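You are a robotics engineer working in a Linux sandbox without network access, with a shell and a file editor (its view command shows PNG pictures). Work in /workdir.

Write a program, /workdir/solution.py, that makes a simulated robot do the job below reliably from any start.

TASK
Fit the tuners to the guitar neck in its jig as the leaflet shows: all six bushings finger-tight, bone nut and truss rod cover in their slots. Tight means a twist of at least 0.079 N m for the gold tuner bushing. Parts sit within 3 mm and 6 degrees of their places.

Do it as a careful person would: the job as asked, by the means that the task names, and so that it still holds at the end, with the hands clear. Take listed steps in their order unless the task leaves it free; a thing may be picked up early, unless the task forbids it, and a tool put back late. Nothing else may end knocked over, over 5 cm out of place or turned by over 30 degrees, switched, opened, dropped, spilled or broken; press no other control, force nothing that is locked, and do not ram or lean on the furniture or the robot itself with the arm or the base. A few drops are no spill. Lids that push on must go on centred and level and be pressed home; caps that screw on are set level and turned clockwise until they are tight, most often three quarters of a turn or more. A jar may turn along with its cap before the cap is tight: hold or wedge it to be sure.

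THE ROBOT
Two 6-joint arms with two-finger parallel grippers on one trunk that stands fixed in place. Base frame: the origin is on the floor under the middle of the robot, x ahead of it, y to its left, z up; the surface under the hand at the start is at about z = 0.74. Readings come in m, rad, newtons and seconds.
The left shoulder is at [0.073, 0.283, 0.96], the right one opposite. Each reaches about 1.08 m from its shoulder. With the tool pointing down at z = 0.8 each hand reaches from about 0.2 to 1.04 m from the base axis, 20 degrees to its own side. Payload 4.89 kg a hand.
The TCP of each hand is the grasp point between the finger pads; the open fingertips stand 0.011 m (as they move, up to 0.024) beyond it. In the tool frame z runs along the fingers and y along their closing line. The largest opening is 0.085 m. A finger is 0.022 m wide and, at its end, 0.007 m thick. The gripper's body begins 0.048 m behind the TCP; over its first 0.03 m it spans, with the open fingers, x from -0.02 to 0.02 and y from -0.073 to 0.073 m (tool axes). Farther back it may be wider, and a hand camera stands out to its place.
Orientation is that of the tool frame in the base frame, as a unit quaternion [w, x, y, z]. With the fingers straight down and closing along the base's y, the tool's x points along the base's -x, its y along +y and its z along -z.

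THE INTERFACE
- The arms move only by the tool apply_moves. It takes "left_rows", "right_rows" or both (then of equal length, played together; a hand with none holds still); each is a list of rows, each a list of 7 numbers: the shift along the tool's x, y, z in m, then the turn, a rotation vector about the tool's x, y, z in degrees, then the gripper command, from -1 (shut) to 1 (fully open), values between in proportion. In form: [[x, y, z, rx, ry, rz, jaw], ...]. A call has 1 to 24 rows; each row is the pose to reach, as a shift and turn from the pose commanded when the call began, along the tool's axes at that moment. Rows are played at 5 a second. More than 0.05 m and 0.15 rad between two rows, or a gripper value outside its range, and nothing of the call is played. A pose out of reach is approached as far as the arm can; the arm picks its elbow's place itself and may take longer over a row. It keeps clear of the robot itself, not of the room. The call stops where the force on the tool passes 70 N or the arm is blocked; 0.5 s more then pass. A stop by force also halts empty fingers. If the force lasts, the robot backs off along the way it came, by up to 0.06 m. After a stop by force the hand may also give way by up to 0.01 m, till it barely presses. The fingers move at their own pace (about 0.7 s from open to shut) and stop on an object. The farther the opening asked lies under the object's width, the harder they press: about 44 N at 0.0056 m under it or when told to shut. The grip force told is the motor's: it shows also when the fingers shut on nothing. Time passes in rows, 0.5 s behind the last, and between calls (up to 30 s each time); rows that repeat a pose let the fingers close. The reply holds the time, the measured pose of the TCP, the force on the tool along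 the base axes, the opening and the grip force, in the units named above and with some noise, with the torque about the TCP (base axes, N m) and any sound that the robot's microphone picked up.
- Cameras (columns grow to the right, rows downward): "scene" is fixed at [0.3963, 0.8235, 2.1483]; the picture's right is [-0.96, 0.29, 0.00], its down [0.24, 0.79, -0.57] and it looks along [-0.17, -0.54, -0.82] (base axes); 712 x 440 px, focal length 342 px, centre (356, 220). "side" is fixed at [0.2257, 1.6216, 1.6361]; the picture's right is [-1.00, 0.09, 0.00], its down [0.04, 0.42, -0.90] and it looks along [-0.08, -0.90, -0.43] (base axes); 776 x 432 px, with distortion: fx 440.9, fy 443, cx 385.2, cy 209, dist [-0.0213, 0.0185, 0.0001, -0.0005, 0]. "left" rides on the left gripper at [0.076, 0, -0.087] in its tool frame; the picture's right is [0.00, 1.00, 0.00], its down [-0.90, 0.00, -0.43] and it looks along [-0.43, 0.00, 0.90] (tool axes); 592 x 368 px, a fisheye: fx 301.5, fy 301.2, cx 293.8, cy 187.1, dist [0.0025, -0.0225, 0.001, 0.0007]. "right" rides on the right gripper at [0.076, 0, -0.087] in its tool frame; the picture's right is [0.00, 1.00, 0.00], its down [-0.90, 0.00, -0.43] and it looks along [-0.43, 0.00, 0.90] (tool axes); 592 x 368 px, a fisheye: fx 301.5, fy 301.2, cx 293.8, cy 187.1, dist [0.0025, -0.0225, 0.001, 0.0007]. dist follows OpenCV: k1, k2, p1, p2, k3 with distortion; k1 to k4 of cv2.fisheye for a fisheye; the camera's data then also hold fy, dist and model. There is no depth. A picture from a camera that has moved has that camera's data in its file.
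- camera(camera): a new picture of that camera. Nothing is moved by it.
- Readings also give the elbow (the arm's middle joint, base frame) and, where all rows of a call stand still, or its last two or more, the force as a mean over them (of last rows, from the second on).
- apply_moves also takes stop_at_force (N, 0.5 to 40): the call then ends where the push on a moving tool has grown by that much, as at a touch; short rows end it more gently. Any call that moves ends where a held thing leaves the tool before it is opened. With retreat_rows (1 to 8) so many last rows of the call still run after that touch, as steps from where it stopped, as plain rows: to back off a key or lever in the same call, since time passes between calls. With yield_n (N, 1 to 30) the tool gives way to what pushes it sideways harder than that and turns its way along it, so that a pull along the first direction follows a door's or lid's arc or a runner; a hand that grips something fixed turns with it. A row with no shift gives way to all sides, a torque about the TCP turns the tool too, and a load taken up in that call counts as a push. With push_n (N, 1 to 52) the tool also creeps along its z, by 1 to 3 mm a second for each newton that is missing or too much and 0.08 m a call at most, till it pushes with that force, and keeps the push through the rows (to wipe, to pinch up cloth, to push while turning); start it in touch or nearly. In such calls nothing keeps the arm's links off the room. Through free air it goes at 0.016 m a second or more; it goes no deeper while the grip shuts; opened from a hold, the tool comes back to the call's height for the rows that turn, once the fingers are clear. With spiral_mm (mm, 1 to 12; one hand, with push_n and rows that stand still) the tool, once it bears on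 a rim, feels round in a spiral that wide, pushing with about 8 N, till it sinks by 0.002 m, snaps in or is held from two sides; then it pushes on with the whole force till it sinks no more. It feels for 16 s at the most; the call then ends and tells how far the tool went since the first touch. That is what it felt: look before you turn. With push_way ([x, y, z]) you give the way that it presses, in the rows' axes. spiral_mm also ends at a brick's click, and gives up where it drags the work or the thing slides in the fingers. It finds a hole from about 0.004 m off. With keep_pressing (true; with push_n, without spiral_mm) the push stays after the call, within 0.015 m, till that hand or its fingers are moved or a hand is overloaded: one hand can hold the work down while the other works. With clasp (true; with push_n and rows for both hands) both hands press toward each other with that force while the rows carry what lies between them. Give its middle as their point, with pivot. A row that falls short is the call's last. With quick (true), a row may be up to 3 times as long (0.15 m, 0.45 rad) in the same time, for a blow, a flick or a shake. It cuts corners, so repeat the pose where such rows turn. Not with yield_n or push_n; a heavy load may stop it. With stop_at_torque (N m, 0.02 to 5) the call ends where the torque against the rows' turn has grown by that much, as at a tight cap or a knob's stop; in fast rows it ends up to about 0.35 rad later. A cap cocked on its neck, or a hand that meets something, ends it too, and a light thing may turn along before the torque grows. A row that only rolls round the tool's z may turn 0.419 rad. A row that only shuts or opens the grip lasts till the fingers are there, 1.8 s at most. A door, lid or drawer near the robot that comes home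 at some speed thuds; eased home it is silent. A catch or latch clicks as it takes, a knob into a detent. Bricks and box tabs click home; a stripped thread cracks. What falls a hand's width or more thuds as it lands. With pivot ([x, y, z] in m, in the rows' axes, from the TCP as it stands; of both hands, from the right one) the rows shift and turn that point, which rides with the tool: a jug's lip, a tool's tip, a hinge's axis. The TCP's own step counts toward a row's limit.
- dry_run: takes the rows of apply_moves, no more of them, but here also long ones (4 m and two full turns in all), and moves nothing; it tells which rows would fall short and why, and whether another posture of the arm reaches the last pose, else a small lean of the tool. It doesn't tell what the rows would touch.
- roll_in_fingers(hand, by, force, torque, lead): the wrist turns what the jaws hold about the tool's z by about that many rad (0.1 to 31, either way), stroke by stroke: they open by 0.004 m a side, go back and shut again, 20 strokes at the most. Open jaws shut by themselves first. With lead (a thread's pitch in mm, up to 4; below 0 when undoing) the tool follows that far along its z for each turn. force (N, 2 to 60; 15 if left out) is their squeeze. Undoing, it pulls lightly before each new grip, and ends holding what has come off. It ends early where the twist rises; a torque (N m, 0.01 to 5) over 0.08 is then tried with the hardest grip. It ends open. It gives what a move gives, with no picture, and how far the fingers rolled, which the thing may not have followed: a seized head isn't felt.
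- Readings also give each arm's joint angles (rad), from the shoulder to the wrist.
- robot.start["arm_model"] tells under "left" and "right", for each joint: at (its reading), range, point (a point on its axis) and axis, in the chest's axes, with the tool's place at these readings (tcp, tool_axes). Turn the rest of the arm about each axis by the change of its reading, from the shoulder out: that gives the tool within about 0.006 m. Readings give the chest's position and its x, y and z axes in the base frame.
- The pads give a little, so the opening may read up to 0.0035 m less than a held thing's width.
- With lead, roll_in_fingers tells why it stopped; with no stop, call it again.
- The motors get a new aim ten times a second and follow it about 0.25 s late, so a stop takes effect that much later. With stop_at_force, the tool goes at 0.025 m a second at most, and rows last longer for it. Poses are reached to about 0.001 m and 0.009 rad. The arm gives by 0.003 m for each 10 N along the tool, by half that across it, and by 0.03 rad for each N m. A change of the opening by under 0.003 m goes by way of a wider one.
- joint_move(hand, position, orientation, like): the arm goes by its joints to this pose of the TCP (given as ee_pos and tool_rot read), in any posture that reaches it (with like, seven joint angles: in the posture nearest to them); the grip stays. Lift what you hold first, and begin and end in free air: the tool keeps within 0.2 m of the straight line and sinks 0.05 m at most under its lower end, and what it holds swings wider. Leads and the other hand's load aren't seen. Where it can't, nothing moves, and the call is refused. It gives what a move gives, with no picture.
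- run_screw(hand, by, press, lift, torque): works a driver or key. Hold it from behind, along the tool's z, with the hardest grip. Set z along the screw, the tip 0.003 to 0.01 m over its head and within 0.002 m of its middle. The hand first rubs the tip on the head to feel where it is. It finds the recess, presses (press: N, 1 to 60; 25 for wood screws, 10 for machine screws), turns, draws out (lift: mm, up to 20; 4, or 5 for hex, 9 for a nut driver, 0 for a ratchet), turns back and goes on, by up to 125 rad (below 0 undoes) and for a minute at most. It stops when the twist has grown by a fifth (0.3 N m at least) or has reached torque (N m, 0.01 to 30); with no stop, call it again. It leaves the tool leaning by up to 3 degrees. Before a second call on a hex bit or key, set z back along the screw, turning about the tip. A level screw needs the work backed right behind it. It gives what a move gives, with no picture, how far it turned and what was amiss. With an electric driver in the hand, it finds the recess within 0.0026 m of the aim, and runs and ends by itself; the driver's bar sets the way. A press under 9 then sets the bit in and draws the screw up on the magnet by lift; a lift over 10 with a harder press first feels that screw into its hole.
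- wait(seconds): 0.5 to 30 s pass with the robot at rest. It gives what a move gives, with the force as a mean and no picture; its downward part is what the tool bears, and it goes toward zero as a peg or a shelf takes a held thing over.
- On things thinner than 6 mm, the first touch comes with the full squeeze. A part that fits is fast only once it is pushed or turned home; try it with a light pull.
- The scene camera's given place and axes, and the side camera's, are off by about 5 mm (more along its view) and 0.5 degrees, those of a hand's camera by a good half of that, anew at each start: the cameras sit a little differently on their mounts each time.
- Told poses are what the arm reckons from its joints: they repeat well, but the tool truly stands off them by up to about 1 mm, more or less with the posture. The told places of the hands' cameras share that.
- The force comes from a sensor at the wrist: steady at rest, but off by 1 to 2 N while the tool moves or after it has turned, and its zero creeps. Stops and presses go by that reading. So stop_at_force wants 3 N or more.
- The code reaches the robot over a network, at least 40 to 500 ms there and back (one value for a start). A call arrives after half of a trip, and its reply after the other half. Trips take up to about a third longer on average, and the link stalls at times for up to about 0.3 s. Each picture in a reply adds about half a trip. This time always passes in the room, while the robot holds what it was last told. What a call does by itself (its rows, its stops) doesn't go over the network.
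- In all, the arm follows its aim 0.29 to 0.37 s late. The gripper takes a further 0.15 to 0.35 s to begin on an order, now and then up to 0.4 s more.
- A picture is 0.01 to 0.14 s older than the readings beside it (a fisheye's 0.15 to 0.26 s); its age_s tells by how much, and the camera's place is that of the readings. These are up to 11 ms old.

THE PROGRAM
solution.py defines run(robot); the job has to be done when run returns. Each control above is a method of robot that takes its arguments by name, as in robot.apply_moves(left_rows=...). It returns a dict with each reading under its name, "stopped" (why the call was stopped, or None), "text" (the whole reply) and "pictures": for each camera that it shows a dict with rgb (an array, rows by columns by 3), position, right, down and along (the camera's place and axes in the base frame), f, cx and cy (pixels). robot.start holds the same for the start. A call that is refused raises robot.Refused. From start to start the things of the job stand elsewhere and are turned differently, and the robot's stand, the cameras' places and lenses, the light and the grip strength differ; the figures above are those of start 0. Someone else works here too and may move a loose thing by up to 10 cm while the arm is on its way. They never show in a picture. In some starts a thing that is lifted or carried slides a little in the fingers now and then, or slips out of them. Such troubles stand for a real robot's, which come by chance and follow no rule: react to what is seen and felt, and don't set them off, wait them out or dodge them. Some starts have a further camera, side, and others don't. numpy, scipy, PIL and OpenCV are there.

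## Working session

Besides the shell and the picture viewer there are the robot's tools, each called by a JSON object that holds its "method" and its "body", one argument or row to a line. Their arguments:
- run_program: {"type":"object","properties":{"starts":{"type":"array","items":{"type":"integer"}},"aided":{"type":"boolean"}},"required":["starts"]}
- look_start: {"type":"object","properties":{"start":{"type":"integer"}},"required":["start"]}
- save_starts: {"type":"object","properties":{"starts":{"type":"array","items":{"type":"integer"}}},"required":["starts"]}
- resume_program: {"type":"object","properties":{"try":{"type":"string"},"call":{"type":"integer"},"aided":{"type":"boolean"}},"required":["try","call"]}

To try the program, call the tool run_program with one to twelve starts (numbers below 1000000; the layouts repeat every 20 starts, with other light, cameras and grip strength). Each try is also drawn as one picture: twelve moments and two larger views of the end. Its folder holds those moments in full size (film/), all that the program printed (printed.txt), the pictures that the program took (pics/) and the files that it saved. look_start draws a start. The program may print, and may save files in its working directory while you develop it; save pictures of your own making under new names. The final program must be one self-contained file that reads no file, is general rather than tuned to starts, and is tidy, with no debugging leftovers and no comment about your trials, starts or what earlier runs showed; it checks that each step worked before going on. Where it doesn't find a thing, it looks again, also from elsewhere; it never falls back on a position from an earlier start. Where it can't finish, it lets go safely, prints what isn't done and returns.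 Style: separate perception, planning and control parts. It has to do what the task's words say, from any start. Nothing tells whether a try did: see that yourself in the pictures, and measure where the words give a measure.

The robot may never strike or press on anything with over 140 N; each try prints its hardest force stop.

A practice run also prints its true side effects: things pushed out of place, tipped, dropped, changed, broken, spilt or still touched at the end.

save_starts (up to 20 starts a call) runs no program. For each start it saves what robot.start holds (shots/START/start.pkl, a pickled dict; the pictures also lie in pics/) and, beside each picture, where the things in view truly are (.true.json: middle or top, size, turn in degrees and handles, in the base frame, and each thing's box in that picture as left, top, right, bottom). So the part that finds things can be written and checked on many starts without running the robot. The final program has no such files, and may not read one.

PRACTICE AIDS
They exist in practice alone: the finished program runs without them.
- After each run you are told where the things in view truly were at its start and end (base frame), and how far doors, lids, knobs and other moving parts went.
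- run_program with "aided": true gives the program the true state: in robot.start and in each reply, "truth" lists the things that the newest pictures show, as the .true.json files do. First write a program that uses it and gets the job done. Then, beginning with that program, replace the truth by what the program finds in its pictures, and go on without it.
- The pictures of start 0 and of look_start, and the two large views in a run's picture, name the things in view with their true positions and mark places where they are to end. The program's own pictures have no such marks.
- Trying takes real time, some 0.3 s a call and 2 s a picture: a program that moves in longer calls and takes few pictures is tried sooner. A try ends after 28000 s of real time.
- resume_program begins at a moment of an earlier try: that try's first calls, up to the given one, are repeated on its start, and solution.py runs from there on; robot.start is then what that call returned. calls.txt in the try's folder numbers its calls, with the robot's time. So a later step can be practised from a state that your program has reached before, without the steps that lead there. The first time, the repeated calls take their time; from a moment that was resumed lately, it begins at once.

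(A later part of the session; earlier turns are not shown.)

{"method": "run_program", "body": {
  "starts": [52,53,54,55,56,57,58,59,60,61,62,69],
  "aided": true
}}

```text
start 52: the program ran to its end; ended at 1267 s after 601 calls; force stops 0; side effects: none; picture: runs/031_start52/film.png
truly, at the start (base frame, m): maple guitar neck middle [0.654, -0.316, 0.776], turned -92.0 degrees; tuner middle [0.778, 0.195, 0.77], turned -25.0 degrees; tuner middle [0.84, 0.246, 0.76], turned -96.0 degrees; tuner middle [0.752, 0.064, 0.77], turned 25.0 degrees; tuner middle [0.907, -0.004, 0.76], turned -107.0 degrees; tuner middle [0.923, 0.06, 0.763], turned -157.0 degrees; tuner middle [0.932, 0.136, 0.763], turned 94.0 degrees; slotted bone nut middle [0.614, 0.173, 0.758], turned 0.0 degrees; cream truss rod cover middle [0.634, 0.088, 0.756], turned 148.0 degrees; gold tuner bushing middle [0.567, -0.052, 0.745], turned -23.0 degrees; gold tuner bushing middle [0.568, -0.151, 0.745], turned -80.0 degrees; gold tuner bushing middle [0.682, 0.245, 0.745], turned -46.0 degrees; gold tuner bushing middle [0.73, 0.244, 0.745], turned -159.0 degrees; gold tuner bushing middle [0.837, 0.132, 0.755], turned 170.0 degrees; gold tuner bushing middle [0.657, 0.339, 0.745], turned 14.0 degrees; neck board middle [0.653, -0.322, 0.752], turned -92.0 degrees
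truly, at the end (base frame, m): maple guitar neck middle [0.654, -0.318, 0.776], turned -92.0 degrees; tuner middle [0.766, -0.095, 0.789], turned -90.0 degrees; tuner middle [0.766, -0.019, 0.789], turned -90.0 degrees; tuner middle [0.834, -0.019, 0.789], turned 90.0 degrees; tuner middle [0.766, -0.057, 0.789], turned -90.0 degrees; tuner middle [0.834, -0.056, 0.789], turned 90.0 degrees; tuner middle [0.834, -0.095, 0.789], turned 90.0 degrees; slotted bone nut middle [0.614, 0.173, 0.758], turned 0.0 degrees; cream truss rod cover middle [0.634, 0.088, 0.756], turned 148.0 degrees; gold tuner bushing middle [0.567, -0.052, 0.745], turned -23.0 degrees; gold tuner bushing middle [0.568, -0.151, 0.745], turned -80.0 degrees; gold tuner bushing middle [0.682, 0.245, 0.745], turned -46.0 degrees; gold tuner bushing middle [0.73, 0.244, 0.745], turned -159.0 degrees; gold tuner bushing middle [0.837, 0.132, 0.755], turned 170.0 degrees; gold tuner bushing middle [0.657, 0.339, 0.745], turned 14.0 degrees; neck board middle [0.653, -0.322, 0.752], turned -92.0 degrees
Setback with the neck: the neck does not go down over the tuners
Setback with the neck: the neck does not go down over the tuners
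Setback with the neck: the neck does not go down over the tuners
Setback with the neck: the neck does not go down over the tuners
Setback with the neck: the neck does not go down over the tuners
Not done: the neck, the bushings, the bone nut, the truss rod cover, the last check
sim 1267 s, calls 601, pics 214, cpu 54, real 1830

start 53: the program ran to its end; ended at 2119 s after 624 calls; force stops 0; side effects: none; picture: runs/031_start53/film.png
truly, at the start (base frame, m): maple guitar neck middle [0.453, -0.219, 0.776], turned -90.0 degrees; tuner middle [0.567, 0.26, 0.77], turned -26.0 degrees; tuner middle [0.472, 0.335, 0.76], turned -98.0 degrees; tuner middle [0.556, 0.167, 0.77], turned 28.0 degrees; tuner middle [0.778, 0.226, 0.76], turned 32.0 degrees; tuner middle [0.737, 0.338, 0.76], turned 153.0 degrees; tuner middle [0.658, 0.301, 0.77], turned 178.0 degrees; slotted bone nut middle [0.414, 0.273, 0.758], turned 0.0 degrees; cream truss rod cover middle [0.461, 0.17, 0.755], turned 106.0 degrees; gold tuner bushing middle [0.712, 0.011, 0.745], turned -166.0 degrees; gold tuner bushing middle [0.516, 0.295, 0.755], turned 35.0 degrees; gold tuner bushing middle [0.371, 0.058, 0.745], turned -176.0 degrees; gold tuner bushing middle [0.352, 0.128, 0.745], turned -137.0 degrees; gold tuner bushing middle [0.672, 0.352, 0.745], turned -149.0 degrees; gold tuner bushing middle [0.472, 0.408, 0.745], turned 138.0 degrees; red tuner board middle [0.55, 0.237, 0.749], turned -90.0 degrees
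truly, at the end (base frame, m): maple guitar neck middle [0.601, -0.206, 0.794], turned -90.0 degrees; tuner middle [0.566, 0.007, 0.789], turned -94.0 degrees; tuner middle [0.566, 0.082, 0.789], turned -91.0 degrees; tuner middle [0.634, 0.081, 0.789], turned 87.0 degrees; tuner middle [0.566, 0.045, 0.789], turned -94.0 degrees; tuner middle [0.634, 0.043, 0.789], turned 86.0 degrees; tuner middle [0.634, 0.005, 0.789], turned 86.0 degrees; slotted bone nut middle [0.6, -0.056, 0.805], turned -89.0 degrees; cream truss rod cover middle [0.601, -0.025, 0.795], turned 91.0 degrees; gold tuner bushing middle [0.579, 0.006, 0.798], turned 117.0 degrees; gold tuner bushing middle [0.621, 0.082, 0.798], turned -50.0 degrees; gold tuner bushing middle [0.579, 0.044, 0.798], turned 131.0 degrees; gold tuner bushing middle [0.579, 0.082, 0.798], turned -168.0 degrees; gold tuner bushing middle [0.621, 0.044, 0.798], turned -171.0 degrees; gold tuner bushing middle [0.621, 0.006, 0.798], turned 57.0 degrees; neck board middle [0.453, -0.225, 0.752], turned -90.0 degrees
All is fitted.
sim 2119 s, calls 624, pics 183, cpu 52, real 3305

start 54: the program ran to its end; ended at 2369 s after 691 calls; force stops 0; side effects: none; picture: runs/031_start54/film.png
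truly, at the start (base frame, m): maple guitar neck middle [0.653, -0.326, 0.776], turned -89.0 degrees; tuner middle [0.828, 0.084, 0.77], turned -40.0 degrees; tuner middle [0.568, 0.089, 0.76], turned -151.0 degrees; tuner middle [0.941, 0.195, 0.76], turned 42.0 degrees; tuner middle [0.814, 0.275, 0.76], turned 103.0 degrees; tuner middle [0.619, 0.274, 0.76], turned -119.0 degrees; tuner middle [0.841, 0.186, 0.77], turned -46.0 degrees; slotted bone nut middle [0.614, 0.173, 0.758], turned 0.0 degrees; cream truss rod cover middle [0.565, -0.194, 0.745], turned 54.0 degrees; gold tuner bushing middle [0.781, 0.054, 0.745], turned -109.0 degrees; gold tuner bushing middle [0.711, 0.03, 0.745], turned -143.0 degrees; gold tuner bushing middle [0.714, 0.138, 0.755], turned -27.0 degrees; gold tuner bushing middle [0.892, 0.199, 0.755], turned -178.0 degrees; gold tuner bushing middle [0.802, 0.337, 0.745], turned -166.0 degrees; gold tuner bushing middle [0.904, -0.157, 0.745], turned -139.0 degrees; neck board middle [0.652, -0.332, 0.752], turned -89.0 degrees
truly, at the end (base frame, m): maple guitar neck middle [0.8, -0.306, 0.794], turned -90.0 degrees; tuner middle [0.766, -0.055, 0.789], turned -93.0 degrees; tuner middle [0.834, -0.095, 0.789], turned 86.0 degrees; tuner middle [0.834, -0.057, 0.789], turned 87.0 degrees; tuner middle [0.834, -0.019, 0.789], turned 86.0 degrees; tuner middle [0.766, -0.017, 0.789], turned -94.0 degrees; tuner middle [0.766, -0.093, 0.789], turned -94.0 degrees; slotted bone nut middle [0.8, -0.156, 0.805], turned -89.0 degrees; cream truss rod cover middle [0.8, -0.126, 0.795], turned 90.0 degrees; gold tuner bushing middle [0.779, -0.094, 0.798], turned 99.0 degrees; gold tuner bushing middle [0.821, -0.018, 0.798],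 turned -174.0 degrees; gold tuner bushing middle [0.779, -0.018, 0.798], turned -80.0 degrees; gold tuner bushing middle [0.821, -0.056, 0.798], turned 118.0 degrees; gold tuner bushing middle [0.779, -0.056, 0.798], turned 116.0 degrees; gold tuner bushing middle [0.821, -0.094, 0.798], turned -141.0 degrees; neck board middle [0.652, -0.332, 0.752], turned -89.0 degrees
All is fitted.
sim 2369 s, calls 691, pics 221, cpu 80, real 3524

start 55: the program ran to its end; ended at 2150 s after 616 calls; force stops 0; side effects: none; picture: runs/031_start55/film.png
truly, at the start (base frame, m): maple guitar neck middle [0.597, -0.367, 0.776], turned -93.0 degrees; tuner middle [0.692, 0.128, 0.77], turned 114.0 degrees; tuner middle [0.526, 0.311, 0.76], turned -69.0 degrees; tuner middle [0.867, 0.038, 0.76], turned -10.0 degrees; tuner middle [0.819, 0.248, 0.77], turned 61.0 degrees; tuner middle [0.862, 0.095, 0.76], turned 85.0 degrees; tuner middle [0.788, 0.326, 0.76], turned 30.0 degrees; slotted bone nut middle [0.564, 0.223, 0.758], turned 0.0 degrees; cream truss rod cover middle [0.513, 0.199, 0.745], turned 64.0 degrees; gold tuner bushing middle [0.832, 0.169, 0.755], turned 32.0 degrees; gold tuner bushing middle [0.873, 0.168, 0.745], turned 75.0 degrees; gold tuner bushing middle [0.712, 0.331, 0.745], turned 164.0 degrees; gold tuner bushing middle [0.536, 0.098, 0.745], turned -172.0 degrees; gold tuner bushing middle [0.617, 0.324, 0.745], turned -51.0 degrees; gold tuner bushing middle [0.634, 0.179, 0.755], turned -15.0 degrees; tuner jig middle [0.75, -0.262, 0.768], turned -90.0 degrees
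truly, at the end (base frame, m): maple guitar neck middle [0.75, -0.256, 0.794], turned -90.0 degrees; tuner middle [0.784, -0.045, 0.789], turned 86.0 degrees; tuner middle [0.716, 0.033, 0.789], turned -94.0 degrees; tuner middle [0.716, -0.005, 0.789], turned -94.0 degrees; tuner middle [0.784, -0.007, 0.789], turned 86.0 degrees; tuner middle [0.784, 0.031, 0.789], turned 86.0 degrees; tuner middle [0.716, -0.043, 0.789], turned -94.0 degrees; slotted bone nut middle [0.751, -0.106, 0.805], turned -90.0 degrees; cream truss rod cover middle [0.751, -0.075, 0.795], turned -90.0 degrees; gold tuner bushing middle [0.771, -0.006, 0.798], turned 10.0 degrees; gold tuner bushing middle [0.729, -0.006, 0.798], turned 27.0 degrees; gold tuner bushing middle [0.729, -0.044, 0.798], turned 117.0 degrees; gold tuner bushing middle [0.771, -0.044, 0.798], turned 69.0 degrees; gold tuner bushing middle [0.771, 0.032, 0.798], turned -108.0 degrees; gold tuner bushing middle [0.729, 0.032, 0.798], turned -65.0 degrees; neck board middle [0.596, -0.373, 0.752], turned -93.0 degrees
All is fitted.
sim 2150 s, calls 616, pics 178, cpu 51, real 3295

start 56: the program did not end by itself; ended at 17394 s after 2388 calls; force stops 0; side effects: none; picture: runs/031_start56/film.png
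truly, at the start (base frame, m): maple guitar neck middle [0.535, -0.263, 0.776], turned -91.0 degrees; tuner middle [0.524, 0.326, 0.76], turned 138.0 degrees; tuner middle [0.634, 0.333, 0.76], turned 98.0 degrees; tuner middle [0.58, 0.298, 0.76], turned 1.0 degrees; tuner middle [0.853, 0.14, 0.75], turned -59.0 degrees; tuner middle [0.754, 0.29, 0.75], turned -25.0 degrees; tuner middle [0.817, -0.026, 0.76], turned 68.0 degrees; slotted bone nut middle [0.514, 0.223, 0.758], turned 0.0 degrees; cream truss rod cover middle [0.473, 0.151, 0.745], turned -82.0 degrees; gold tuner bushing middle [0.921, 0.2, 0.745], turned 63.0 degrees; gold tuner bushing middle [0.682, 0.118, 0.755], turned -173.0 degrees; gold tuner bushing middle [0.658, 0.271, 0.745], turned 23.0 degrees; gold tuner bushing middle [0.947, 0.292, 0.745], turned 146.0 degrees; gold tuner bushing middle [0.627, 0.124, 0.755], turned 107.0 degrees; gold tuner bushing middle [0.613, -0.082, 0.745], turned -170.0 degrees; tuner jig middle [0.7, -0.262, 0.768], turned -90.0 degrees
truly, at the end (base frame, m): maple guitar neck middle [0.7, -0.255, 0.794], turned -90.0 degrees; tuner middle [0.732, -0.044, 0.789], turned 87.0 degrees; tuner middle [0.732, -0.006, 0.789], turned 86.0 degrees; tuner middle [0.664, -0.042, 0.789], turned -93.0 degrees; tuner middle [0.663, 0.032, 0.789], turned -89.0 degrees; tuner middle [0.664, -0.006, 0.789], turned -89.0 degrees; tuner middle [0.732, 0.032, 0.789], turned 90.0 degrees; slotted bone nut middle [0.514, 0.223, 0.758], turned 0.0 degrees; cream truss rod cover middle [0.473, 0.151, 0.745], turned -82.0 degrees; gold tuner bushing middle [0.719, -0.043, 0.798], turned 64.0 degrees; gold tuner bushing middle [0.682, 0.118, 0.755], turned -173.0 degrees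; gold tuner bushing middle [0.677, -0.043, 0.798], turned -120.0 degrees; gold tuner bushing middle [0.719, -0.005, 0.798], turned 25.0 degrees; gold tuner bushing middle [0.627, 0.124, 0.755], turned 107.0 degrees; gold tuner bushing middle [0.613, -0.082, 0.745], turned -170.0 degrees; red tuner board middle [0.65, 0.187, 0.749], turned -90.0 degrees
Setback with the tuners: the left hand was stopped: stopped in row 13 (left hand): the held thing left the tool; the commanded pose is now the measured one
Setback with the bushings: a bushing does not tighten
Setback with the bushings: a bushing does not tighten
Setback with the bushings: a bushing does not tighten
Setback with the bushings: a bushing does not tighten
Setback with the bushings: a bushing does not tighten
Setback with the bushings: a bushing does not tighten
Setback with the bushings: a bushing does not tighten
Setback with the bushings: a bushing does not tighten
Setback with the bushings: a bushing does not tighten
Setback with the bushings: a bushing does not tighten
Setback with the bushings: a bushing does not tighten
Setback with the bushings: a bushing does not tighten
Setback with the bushings: a bushing does not tighten
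Setback with the bushings: a bushing does not tighten
Setback with the bushings: a bushing does not tighten
Setback with the bushings: a bushing does not tighten
Setback with the bushings: a bushing does not tighten
Setback with the bushings: a bushing does not tighten
Setback with the bushings: a bushing does not tighten
Setback with the bushings: a bushing does not tighten
Setback with the bushings: a bushing does not tighten
Setback with the bushings: a bushing does not tighten
Setback with the bushings: a bushing does not tighten
Setback with the bushings: a bushing does not tighten
Setback with the bushings: a bushing does not tighten
Setback with the bushings: a bushing does not tighten
Setback with the bushings: a bushing does not tighten
Setback with the bushings: a bushing does not tighten
Setback with the bushings: a bushing does not tighten
Setback with the bushings: a bushing does not tighten
Setback with the bushings: a bushing does not tighten
Setback with the bushings: a bushing does not tighten

start 57: the program ran to its end; ended at 2344 s after 772 calls; force stops 0; side effects: none; picture: runs/031_start57/film.png
truly, at the start (base frame, m): maple guitar neck middle [0.495, -0.398, 0.776], turned -95.0 degrees; tuner middle [0.495, 0.253, 0.76], turned 148.0 degrees; tuner middle [0.79, 0.227, 0.76], turned -69.0 degrees; tuner middle [0.639, 0.064, 0.77], turned 41.0 degrees; tuner middle [0.798, 0.153, 0.76], turned 131.0 degrees; tuner middle [0.765, -0.007, 0.76], turned 79.0 degrees; tuner middle [0.648, 0.245, 0.76], turned -104.0 degrees; slotted bone nut middle [0.464, 0.173, 0.758], turned 0.0 degrees; cream truss rod cover middle [0.717, 0.097, 0.755], turned -54.0 degrees; gold tuner bushing middle [0.701, 0.141, 0.755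], turned 93.0 degrees; gold tuner bushing middle [0.588, 0.055, 0.745], turned -33.0 degrees; gold tuner bushing middle [0.464, 0.081, 0.755], turned -20.0 degrees; gold tuner bushing middle [0.419, -0.023, 0.745], turned 4.0 degrees; gold tuner bushing middle [0.862, 0.158, 0.745], turned 37.0 degrees; gold tuner bushing middle [0.417, 0.201, 0.745], turned 51.0 degrees; tuner jig middle [0.65, -0.312, 0.768], turned -90.0 degrees
truly, at the end (base frame, m): maple guitar neck middle [0.651, -0.306, 0.794], turned -90.0 degrees; tuner middle [0.616, -0.017, 0.789], turned -93.0 degrees; tuner middle [0.616, -0.093, 0.789], turned -93.0 degrees; tuner middle [0.684, -0.095, 0.789], turned 87.0 degrees; tuner middle [0.684, -0.019, 0.789], turned 86.0 degrees; tuner middle [0.684, -0.057, 0.789], turned 86.0 degrees; tuner middle [0.616, -0.055, 0.789], turned -93.0 degrees; slotted bone nut middle [0.651, -0.156, 0.805], turned -90.0 degrees; cream truss rod cover middle [0.65, -0.125, 0.795], turned -89.0 degrees; gold tuner bushing middle [0.629, -0.056, 0.798], turned 57.0 degrees; gold tuner bushing middle [0.671, -0.094, 0.798], turned 178.0 degrees; gold tuner bushing middle [0.629, -0.018, 0.798], turned -149.0 degrees; gold tuner bushing middle [0.671, -0.018, 0.798], turned -62.0 degrees; gold tuner bushing middle [0.629, -0.094, 0.798], turned -2.0 degrees; gold tuner bushing middle [0.671, -0.056, 0.798], turned 48.0 degrees; neck board middle [0.494, -0.404, 0.752], turned -95.0 degrees
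Setback with the bushings: the left hand was stopped: stopped in row 8 (left hand): the held thing left the tool; the commanded pose is now the measured one
All is fitted.
sim 2344 s, calls 772, pics 229, cpu 102, real 3699

start 58: the program ran to its end; ended at 2301 s after 657 calls; force stops 0; side effects: none; picture: runs/031_start58/film.png
truly, at the start (base frame, m): maple guitar neck middle [0.49, -0.256, 0.776], turned -90.0 degrees; tuner middle [0.784, 0.298, 0.76], turned -85.0 degrees; tuner middle [0.562, 0.3, 0.76], turned 82.0 degrees; tuner middle [0.697, 0.255, 0.77], turned -105.0 degrees; tuner middle [0.806, 0.224, 0.76], turned -154.0 degrees; tuner middle [0.507, 0.206, 0.77], turned -121.0 degrees; tuner middle [0.755, 0.094, 0.76], turned 81.0 degrees; slotted bone nut middle [0.464, 0.223, 0.758], turned 0.0 degrees; cream truss rod cover middle [0.468, 0.118, 0.755], turned -141.0 degrees; gold tuner bushing middle [0.518, 0.105, 0.745], turned -97.0 degrees; gold tuner bushing middle [0.817, 0.145, 0.745], turned 50.0 degrees; gold tuner bushing middle [0.652, 0.301, 0.745], turned 130.0 degrees; gold tuner bushing middle [0.419, 0.003, 0.745], turned -2.0 degrees; gold tuner bushing middle [0.558, 0.088, 0.745], turned -23.0 degrees; gold tuner bushing middle [0.525, 0.34, 0.745], turned -19.0 degrees; tuner jig middle [0.65, -0.262, 0.768], turned -90.0 degrees
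truly, at the end (base frame, m): maple guitar neck middle [0.651, -0.256, 0.794], turned -90.0 degrees; tuner middle [0.616, -0.005, 0.789], turned -94.0 degrees; tuner middle [0.616, 0.033, 0.789], turned -93.0 degrees; tuner middle [0.616, -0.043, 0.789], turned -94.0 degrees; tuner middle [0.684, -0.007, 0.789], turned 87.0 degrees; tuner middle [0.684, -0.045, 0.789], turned 86.0 degrees; tuner middle [0.684, 0.031, 0.789], turned 86.0 degrees; slotted bone nut middle [0.651, -0.106, 0.805], turned -90.0 degrees; cream truss rod cover middle [0.65, -0.076, 0.795], turned -90.0 degrees; gold tuner bushing middle [0.629, -0.044, 0.798], turned 98.0 degrees; gold tuner bushing middle [0.629, 0.032, 0.798], turned -65.0 degrees; gold tuner bushing middle [0.671, -0.044, 0.798], turned 54.0 degrees; gold tuner bushing middle [0.671, 0.032, 0.798], turned -45.0 degrees; gold tuner bushing middle [0.629, -0.006, 0.798], turned -107.0 degrees; gold tuner bushing middle [0.671, -0.006, 0.798], turned -63.0 degrees; neck board middle [0.49, -0.262, 0.752], turned -90.0 degrees
Setback with the tuners: the left hand was stopped: stopped in row 9 (left hand): the held thing left the tool; the commanded pose is now the measured one
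All is fitted.
sim 2301 s, calls 657, pics 191, cpu 64, real 3460

start 59: the program ran to its end; ended at 2215 s after 706 calls; force stops 0; side effects: none; picture: runs/031_start59/film.png
truly, at the start (base frame, m): maple guitar neck middle [0.555, -0.196, 0.776], turned -89.0 degrees; tuner middle [0.733, 0.351, 0.75], turned -40.0 degrees; tuner middle [0.723, 0.212, 0.77], turned 96.0 degrees; tuner middle [0.842, 0.242, 0.76], turned 81.0 degrees; tuner middle [0.788, 0.183, 0.77], turned -8.0 degrees; tuner middle [0.779, 0.294, 0.77], turned -55.0 degrees; tuner middle [0.462, 0.11, 0.76], turned -17.0 degrees; slotted bone nut middle [0.509, 0.27, 0.758], turned 1.0 degrees; cream truss rod cover middle [0.544, 0.42, 0.745], turned 118.0 degrees; gold tuner bushing middle [0.585, 0.326, 0.745], turned 82.0 degrees; gold tuner bushing middle [0.727, 0.15, 0.747], turned -14.0 degrees; gold tuner bushing middle [0.609, 0.211, 0.755], turned -51.0 degrees; gold tuner bushing middle [0.478, 0.216, 0.747], turned -2.0 degrees; gold tuner bushing middle [0.735, 0.394, 0.745], turned 166.0 degrees; gold tuner bushing middle [0.832, 0.141, 0.745], turned 43.0 degrees; red tuner board middle [0.645, 0.235, 0.749], turned -89.0 degrees
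truly, at the end (base frame, m): maple guitar neck middle [0.701, -0.205, 0.794], turned -90.0 degrees; tuner middle [0.734, 0.043, 0.789], turned 86.0 degrees; tuner middle [0.734, 0.005, 0.789], turned 86.0 degrees; tuner middle [0.734, 0.082, 0.789], turned 88.0 degrees; tuner middle [0.666, 0.007, 0.789], turned -94.0 degrees; tuner middle [0.666, 0.045, 0.789], turned -94.0 degrees; tuner middle [0.666, 0.083, 0.789], turned -94.0 degrees; slotted bone nut middle [0.701, -0.056, 0.805], turned -90.0 degrees; cream truss rod cover middle [0.7, -0.025, 0.795], turned 90.0 degrees; gold tuner bushing middle [0.721, 0.044, 0.798], turned -50.0 degrees; gold tuner bushing middle [0.679, 0.006, 0.798], turned 177.0 degrees; gold tuner bushing middle [0.679, 0.044, 0.798], turned -169.0 degrees; gold tuner bushing middle [0.721, 0.082, 0.798], turned 112.0 degrees; gold tuner bushing middle [0.721, 0.006, 0.798], turned 131.0 degrees; gold tuner bushing middle [0.679, 0.082, 0.798], turned -3.0 degrees
All is fitted.
sim 2215 s, calls 706, pics 214, cpu 82, real 3450

start 60: the program ran to its end; ended at 2494 s after 714 calls; force stops 0; side effects: none; picture: runs/031_start60/film.png
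truly, at the start (base frame, m): maple guitar neck middle [0.624, -0.249, 0.776], turned -92.0 degrees; tuner middle [0.641, 0.307, 0.76], turned 45.0 degrees; tuner middle [0.809, 0.119, 0.77], turned 60.0 degrees; tuner middle [0.708, 0.253, 0.77], turned 52.0 degrees; tuner middle [0.867, 0.233, 0.77], turned -90.0 degrees; tuner middle [0.702, 0.316, 0.76], turned 24.0 degrees; tuner middle [0.941, 0.206, 0.76], turned 135.0 degrees; slotted bone nut middle [0.614, 0.223, 0.758], turned 0.0 degrees; cream truss rod cover middle [0.787, 0.319, 0.745], turned 58.0 degrees; gold tuner bushing middle [0.99, 0.352, 0.745], turned -146.0 degrees; gold tuner bushing middle [0.613, 0.124, 0.755], turned -104.0 degrees; gold tuner bushing middle [0.793, 0.241, 0.755], turned 19.0 degrees; gold tuner bushing middle [0.847, 0.289, 0.745], turned -61.0 degrees; neck board middle [0.624, -0.255, 0.752], turned -92.0 degrees; tuner jig middle [0.8, -0.262, 0.768], turned -90.0 degrees; red tuner board middle [0.75, 0.187, 0.749], turned -90.0 degrees
truly, at the end (base frame, m): maple guitar neck middle [0.801, -0.256, 0.794], turned -90.0 degrees; tuner middle [0.834, 0.031, 0.789], turned 86.0 degrees; tuner middle [0.834, -0.007, 0.789], turned 86.0 degrees; tuner middle [0.834, -0.044, 0.789], turned 88.0 degrees; tuner middle [0.766, -0.043, 0.789], turned -92.0 degrees; tuner middle [0.766, -0.005, 0.789], turned -93.0 degrees; tuner middle [0.766, 0.033, 0.789], turned -93.0 degrees; slotted bone nut middle [0.801, -0.106, 0.805], turned -90.0 degrees; cream truss rod cover middle [0.8, -0.076, 0.795], turned -89.0 degrees; gold tuner bushing middle [0.779, -0.006, 0.798], turned 175.0 degrees; gold tuner bushing middle [0.821, 0.032, 0.798], turned -79.0 degrees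; gold tuner bushing middle [0.779, 0.032, 0.798], turned -64.0 degrees; gold tuner bushing middle [0.821, -0.044, 0.798], turned -124.0 degrees; gold tuner bushing middle [0.779, -0.044, 0.798], turned 90.0 degrees; gold tuner bushing middle [0.821, -0.006, 0.798], turned 69.0 degrees; neck board middle [0.624, -0.255, 0.752], turned -92.0 degrees
All is fitted.
sim 2494 s, calls 714, pics 223, cpu 86, real 3688

start 61: the program ran to its end; ended at 2468 s after 753 calls; force stops 0; side effects: none; picture: runs/031_start61/film.png
truly, at the start (base frame, m): maple guitar neck middle [0.519, -0.21, 0.776], turned -90.0 degrees; tuner middle [0.758, 0.277, 0.77], turned 38.0 degrees; tuner middle [0.621, 0.27, 0.77], turned 101.0 degrees; tuner middle [0.844, 0.304, 0.75], turned -74.0 degrees; tuner middle [0.847, 0.355, 0.76], turned 162.0 degrees; tuner middle [0.526, 0.131, 0.751], turned 92.0 degrees; tuner middle [0.581, 0.206, 0.77], turned 65.0 degrees; slotted bone nut middle [0.514, 0.273, 0.758], turned 0.0 degrees; cream truss rod cover middle [0.461, 0.19, 0.745], turned -17.0 degrees; gold tuner bushing middle [0.607, 0.308, 0.755], turned -136.0 degrees; gold tuner bushing middle [0.599, 0.136, 0.745], turned -98.0 degrees; gold tuner bushing middle [0.968, 0.224, 0.745], turned -178.0 degrees; gold tuner bushing middle [0.668, 0.318, 0.745], turned 16.0 degrees; gold tuner bushing middle [0.611, -0.03, 0.745], turned 169.0 degrees; gold tuner bushing middle [0.757, 0.341, 0.745], turned 73.0 degrees; red tuner board middle [0.65, 0.237, 0.749], turned -90.0 degrees
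truly, at the end (base frame, m): maple guitar neck middle [0.7, -0.206, 0.794], turned -90.0 degrees; tuner middle [0.666, 0.007, 0.789], turned -93.0 degrees; tuner middle [0.734, 0.005, 0.789], turned 86.0 degrees; tuner middle [0.734, 0.081, 0.789], turned 86.0 degrees; tuner middle [0.666, 0.045, 0.789], turned -94.0 degrees; tuner middle [0.666, 0.083, 0.789], turned -93.0 degrees; tuner middle [0.734, 0.043, 0.789], turned 86.0 degrees; slotted bone nut middle [0.701, -0.056, 0.805], turned -90.0 degrees; cream truss rod cover middle [0.7, -0.026, 0.795], turned -90.0 degrees; gold tuner bushing middle [0.721, 0.006, 0.798], turned 133.0 degrees; gold tuner bushing middle [0.679, 0.006, 0.798], turned -126.0 degrees; gold tuner bushing middle [0.679, 0.044, 0.798], turned 151.0 degrees; gold tuner bushing middle [0.679, 0.082, 0.798], turned 33.0 degrees; gold tuner bushing middle [0.721, 0.044, 0.798], turned 134.0 degrees; gold tuner bushing middle [0.721, 0.082, 0.798], turned 15.0 degrees; neck board middle [0.518, -0.216, 0.752], turned -90.0 degrees
All is fitted.
sim 2468 s, calls 753, pics 232, cpu 97, real 3752

start 62: the program ran to its end; ended at 2327 s after 664 calls; force stops 0; side effects: none; picture: runs/031_start62/film.png
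truly, at the start (base frame, m): maple guitar neck middle [0.493, -0.387, 0.776], turned -91.0 degrees; tuner middle [0.723, 0.272, 0.76], turned 75.0 degrees; tuner middle [0.759, 0.008, 0.76], turned -116.0 degrees; tuner middle [0.555, 0.234, 0.762], turned -138.0 degrees; tuner middle [0.464, 0.074, 0.771], turned -137.0 degrees; tuner middle [0.467, 0.268, 0.76], turned -129.0 degrees; tuner middle [0.75, -0.094, 0.76], turned 103.0 degrees; slotted bone nut middle [0.464, 0.173, 0.758], turned 0.0 degrees; cream truss rod cover middle [0.679, 0.051, 0.745], turned -161.0 degrees; gold tuner bushing middle [0.91, 0.162, 0.745], turned -161.0 degrees; gold tuner bushing middle [0.532, 0.168, 0.755], turned -56.0 degrees; gold tuner bushing middle [0.607, 0.238, 0.745], turned 35.0 degrees; gold tuner bushing middle [0.406, 0.092, 0.745], turned 38.0 degrees; gold tuner bushing middle [0.735, 0.155, 0.755], turned -109.0 degrees; gold tuner bushing middle [0.427, 0.172, 0.747], turned 81.0 degrees; tuner jig middle [0.65, -0.312, 0.768], turned -90.0 degrees
truly, at the end (base frame, m): maple guitar neck middle [0.651, -0.306, 0.794], turned -90.0 degrees; tuner middle [0.616, -0.055, 0.789], turned -94.0 degrees; tuner middle [0.616, -0.093, 0.789], turned -94.0 degrees; tuner middle [0.616, -0.017, 0.789], turned -93.0 degrees; tuner middle [0.684, -0.095, 0.789], turned 86.0 degrees; tuner middle [0.684, -0.057, 0.789], turned 86.0 degrees; tuner middle [0.684, -0.019, 0.789], turned 86.0 degrees; slotted bone nut middle [0.65, -0.156, 0.805], turned -89.0 degrees; cream truss rod cover middle [0.65, -0.125, 0.795], turned -90.0 degrees; gold tuner bushing middle [0.671, -0.018, 0.798], turned 116.0 degrees; gold tuner bushing middle [0.629, -0.056, 0.798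], turned -125.0 degrees; gold tuner bushing middle [0.671, -0.056, 0.798], turned -6.0 degrees; gold tuner bushing middle [0.671, -0.094, 0.798], turned -6.0 degrees; gold tuner bushing middle [0.629, -0.018, 0.798], turned 178.0 degrees; gold tuner bushing middle [0.629, -0.094, 0.798], turned -46.0 degrees; neck board middle [0.493, -0.393, 0.752], turned -91.0 degrees
All is fitted.
sim 2327 s, calls 664, pics 192, cpu 63, real 3498

start 69: the program ran to its end; ended at 3168 s after 1083 calls; force stops 0; side effects: none; picture: runs/031_start69/film.png
truly, at the start (base frame, m): maple guitar neck middle [0.517, -0.345, 0.776], turned -91.0 degrees; tuner middle [0.573, 0.212, 0.77], turned -160.0 degrees; tuner middle [0.457, 0.262, 0.76], turned -71.0 degrees; tuner middle [0.631, 0.247, 0.76], turned 155.0 degrees; tuner middle [0.697, 0.262, 0.76], turned 164.0 degrees; tuner middle [0.774, 0.225, 0.76], turned 81.0 degrees; tuner middle [0.788, 0.085, 0.75], turned -71.0 degrees; slotted bone nut middle [0.464, 0.173, 0.758], turned 0.0 degrees; cream truss rod cover middle [0.43, 0.157, 0.747], turned -154.0 degrees; gold tuner bushing middle [0.88, 0.115, 0.745], turned 91.0 degrees; gold tuner bushing middle [0.421, -0.144, 0.745], turned -121.0 degrees; gold tuner bushing middle [0.413, 0.11, 0.745], turned -21.0 degrees; gold tuner bushing middle [0.766, 0.157, 0.747], turned -89.0 degrees; gold tuner bushing middle [0.764, -0.099, 0.745], turned -10.0 degrees; gold tuner bushing middle [0.442, 0.068, 0.755], turned -43.0 degrees; tuner jig middle [0.65, -0.312, 0.768], turned -90.0 degrees
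truly, at the end (base frame, m): maple guitar neck middle [0.65, -0.306, 0.794], turned -90.0 degrees; tuner middle [0.616, -0.093, 0.789], turned -94.0 degrees; tuner middle [0.684, -0.095, 0.789], turned 86.0 degrees; tuner middle [0.616, -0.055, 0.789], turned -93.0 degrees; tuner middle [0.684, -0.018, 0.789], turned 88.0 degrees; tuner middle [0.684, -0.057, 0.789], turned 87.0 degrees; tuner middle [0.616, -0.017, 0.789], turned -94.0 degrees; slotted bone nut middle [0.65, -0.156, 0.805], turned -90.0 degrees; cream truss rod cover middle [0.65, -0.125, 0.795], turned -90.0 degrees; gold tuner bushing middle [0.629, -0.056, 0.798], turned 66.0 degrees; gold tuner bushing middle [0.629, -0.018, 0.798], turned -176.0 degrees; gold tuner bushing middle [0.671, -0.094, 0.798], turned -67.0 degrees; gold tuner bushing middle [0.629, -0.094, 0.798], turned -19.0 degrees; gold tuner bushing middle [0.671, -0.018, 0.798], turned -67.0 degrees; gold tuner bushing middle [0.671, -0.056, 0.798], turned -98.0 degrees; neck board middle [0.517, -0.351, 0.752], turned -91.0 degrees
Setback with the tuners: the tuner does not go into its seat
Setback with the tuners: the left hand was stopped: stopped in row 20 (left hand): the held thing left the tool; the commanded pose is now the measured one
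Setback with the tuners: the tuner does not go into its seat
Setback with the tuners: the left hand was stopped: stopped in row 13 (left hand): the held thing left the tool; the commanded pose is now the measured one
Setback with the tuners: the left hand was stopped: stopped in row 13 (left hand): the held thing left the tool; the commanded pose is now the measured one
Setback with the neck: the neck does not go down over the tuners
Setback with the neck: a tuner has come out of its seat
All is fitted.
sim 3168 s, calls 1083, pics 304, cpu 120, real 4603
```

```bash
cd /workdir && ls; grep -n "does not tighten" -B45 -A10 src/h2_parts.py
```

```text
dev
pics
runs
shots
solution.py
src
start0
tmp
149-        if hand.holds(grasp.width):
150-            hand.go(hand.pose.shifted(Z * 0.02), step=0.008)
151-            self.set_down(*plan_set_down([grasp], pose, bench.tray, bench.relief(bench.tray.p)) or (grasp, self.origin))
152-            return
153-        hand.let_go(grasp.width + 8 * MM)
154-        place = pose(shape.middle)
155-        under = [number for number in bench.open_seats(shape) if apart(bench.seat(shape, number).p, place) < 0.02]
156-        if not (under and any(self.observer.inspect(shape, under))):
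157-            self.observer.look_round(place)
158-            if bench.over_jig(place):
159-                bench.expect(shape, np.array([*place[:2], bench.ground(place).height(place) + 7 * MM]))
160-
161-    # ---- Making parts fast
162-
163-    def press(self, shape):
164-        """Presses the nut or the cover home with the shut fingertips."""
165-        top = self.bench.seat(shape, 0)(shape.corners[:, 2].max() * Z)
166-        hand = self.observer.hand_for(top)
167-        tool = Pose(top + fingertip(0) * Z, turn(Z, hand.arm.heading(top)) @ DOWN)
168-        hand.grip(0)
169-        self.observer.move(hand, tool.backed(0.012))
170-        hand.feel(tool.backed(-4 * MM), 8, 1 * MM)
171-        hand.go(hand.pose.backed(HOVER))
172-        if not all(self.observer.inspect(shape, [0], hand)):
173-            raise Setback(f"the {shape.name} has not stayed in its seat")
174-        self.bench.fast[shape].add(0)
175-
176-    def tighten(self, number):
177-        """Turns a bushing on its post until it is down on the headstock and takes the torque."""
178-        bench, tight = self.bench, False
179-        hand = self.observer.hand_for(bench.seat(BUSHING, number).p)
180-        for _ in range(5):
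181-            pose, = self.observer.inspect(BUSHING, [number], hand)
182-            if not pose:
183-                raise Setback("a bushing is not on its post")
184-            home = bench.seat(BUSHING, number).p[2] - THREAD
185-            height = float(np.clip(pose.p[2] - home, 0, THREAD))
186-            if tight and height < 2.2 * MM:
187-                bench.fast[BUSHING].add(number)
188-                return
189-            self.reach_for_hexagon(hand, upright([*pose.p[:2], home + height], pose.yaw))
190-            if tight:  # it has jammed on the way down, so it is eased back first
191-                hand.twist(-7.0, 0.3)
192-            tight = hand.twist(height / PITCH * 2 * np.pi + 9 + 7 * tight, TORQUE) and hand.twist(1.0, TORQUE)
193-            hand.let_go(22 * MM)
194:        raise Setback("a bushing does not tighten")
195-
196-    def reach_for_hexagon(self, hand, pose):
197-        """Lowers the open fingers round a bushing on its post, square to two of its flats."""
198-        tools = [pose @ Pose((5.5 * MM + fingertip(12 * MM)) * Z, turn(Z, yaw) @ DOWN) for yaw in range(0, 360, 60)]
199-        tool = min(tools, key=lambda tool: abs(hand.arm.posture(tool)[1]))
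200-        hand.grip(22 * MM)
201-        self.observer.gauge = None
202-        self.observer.move(hand, tool.backed(0.02))
203-        if hand.feel(tool, 5, 2 * MM):
204-            hand.let_go(22 * MM)
```

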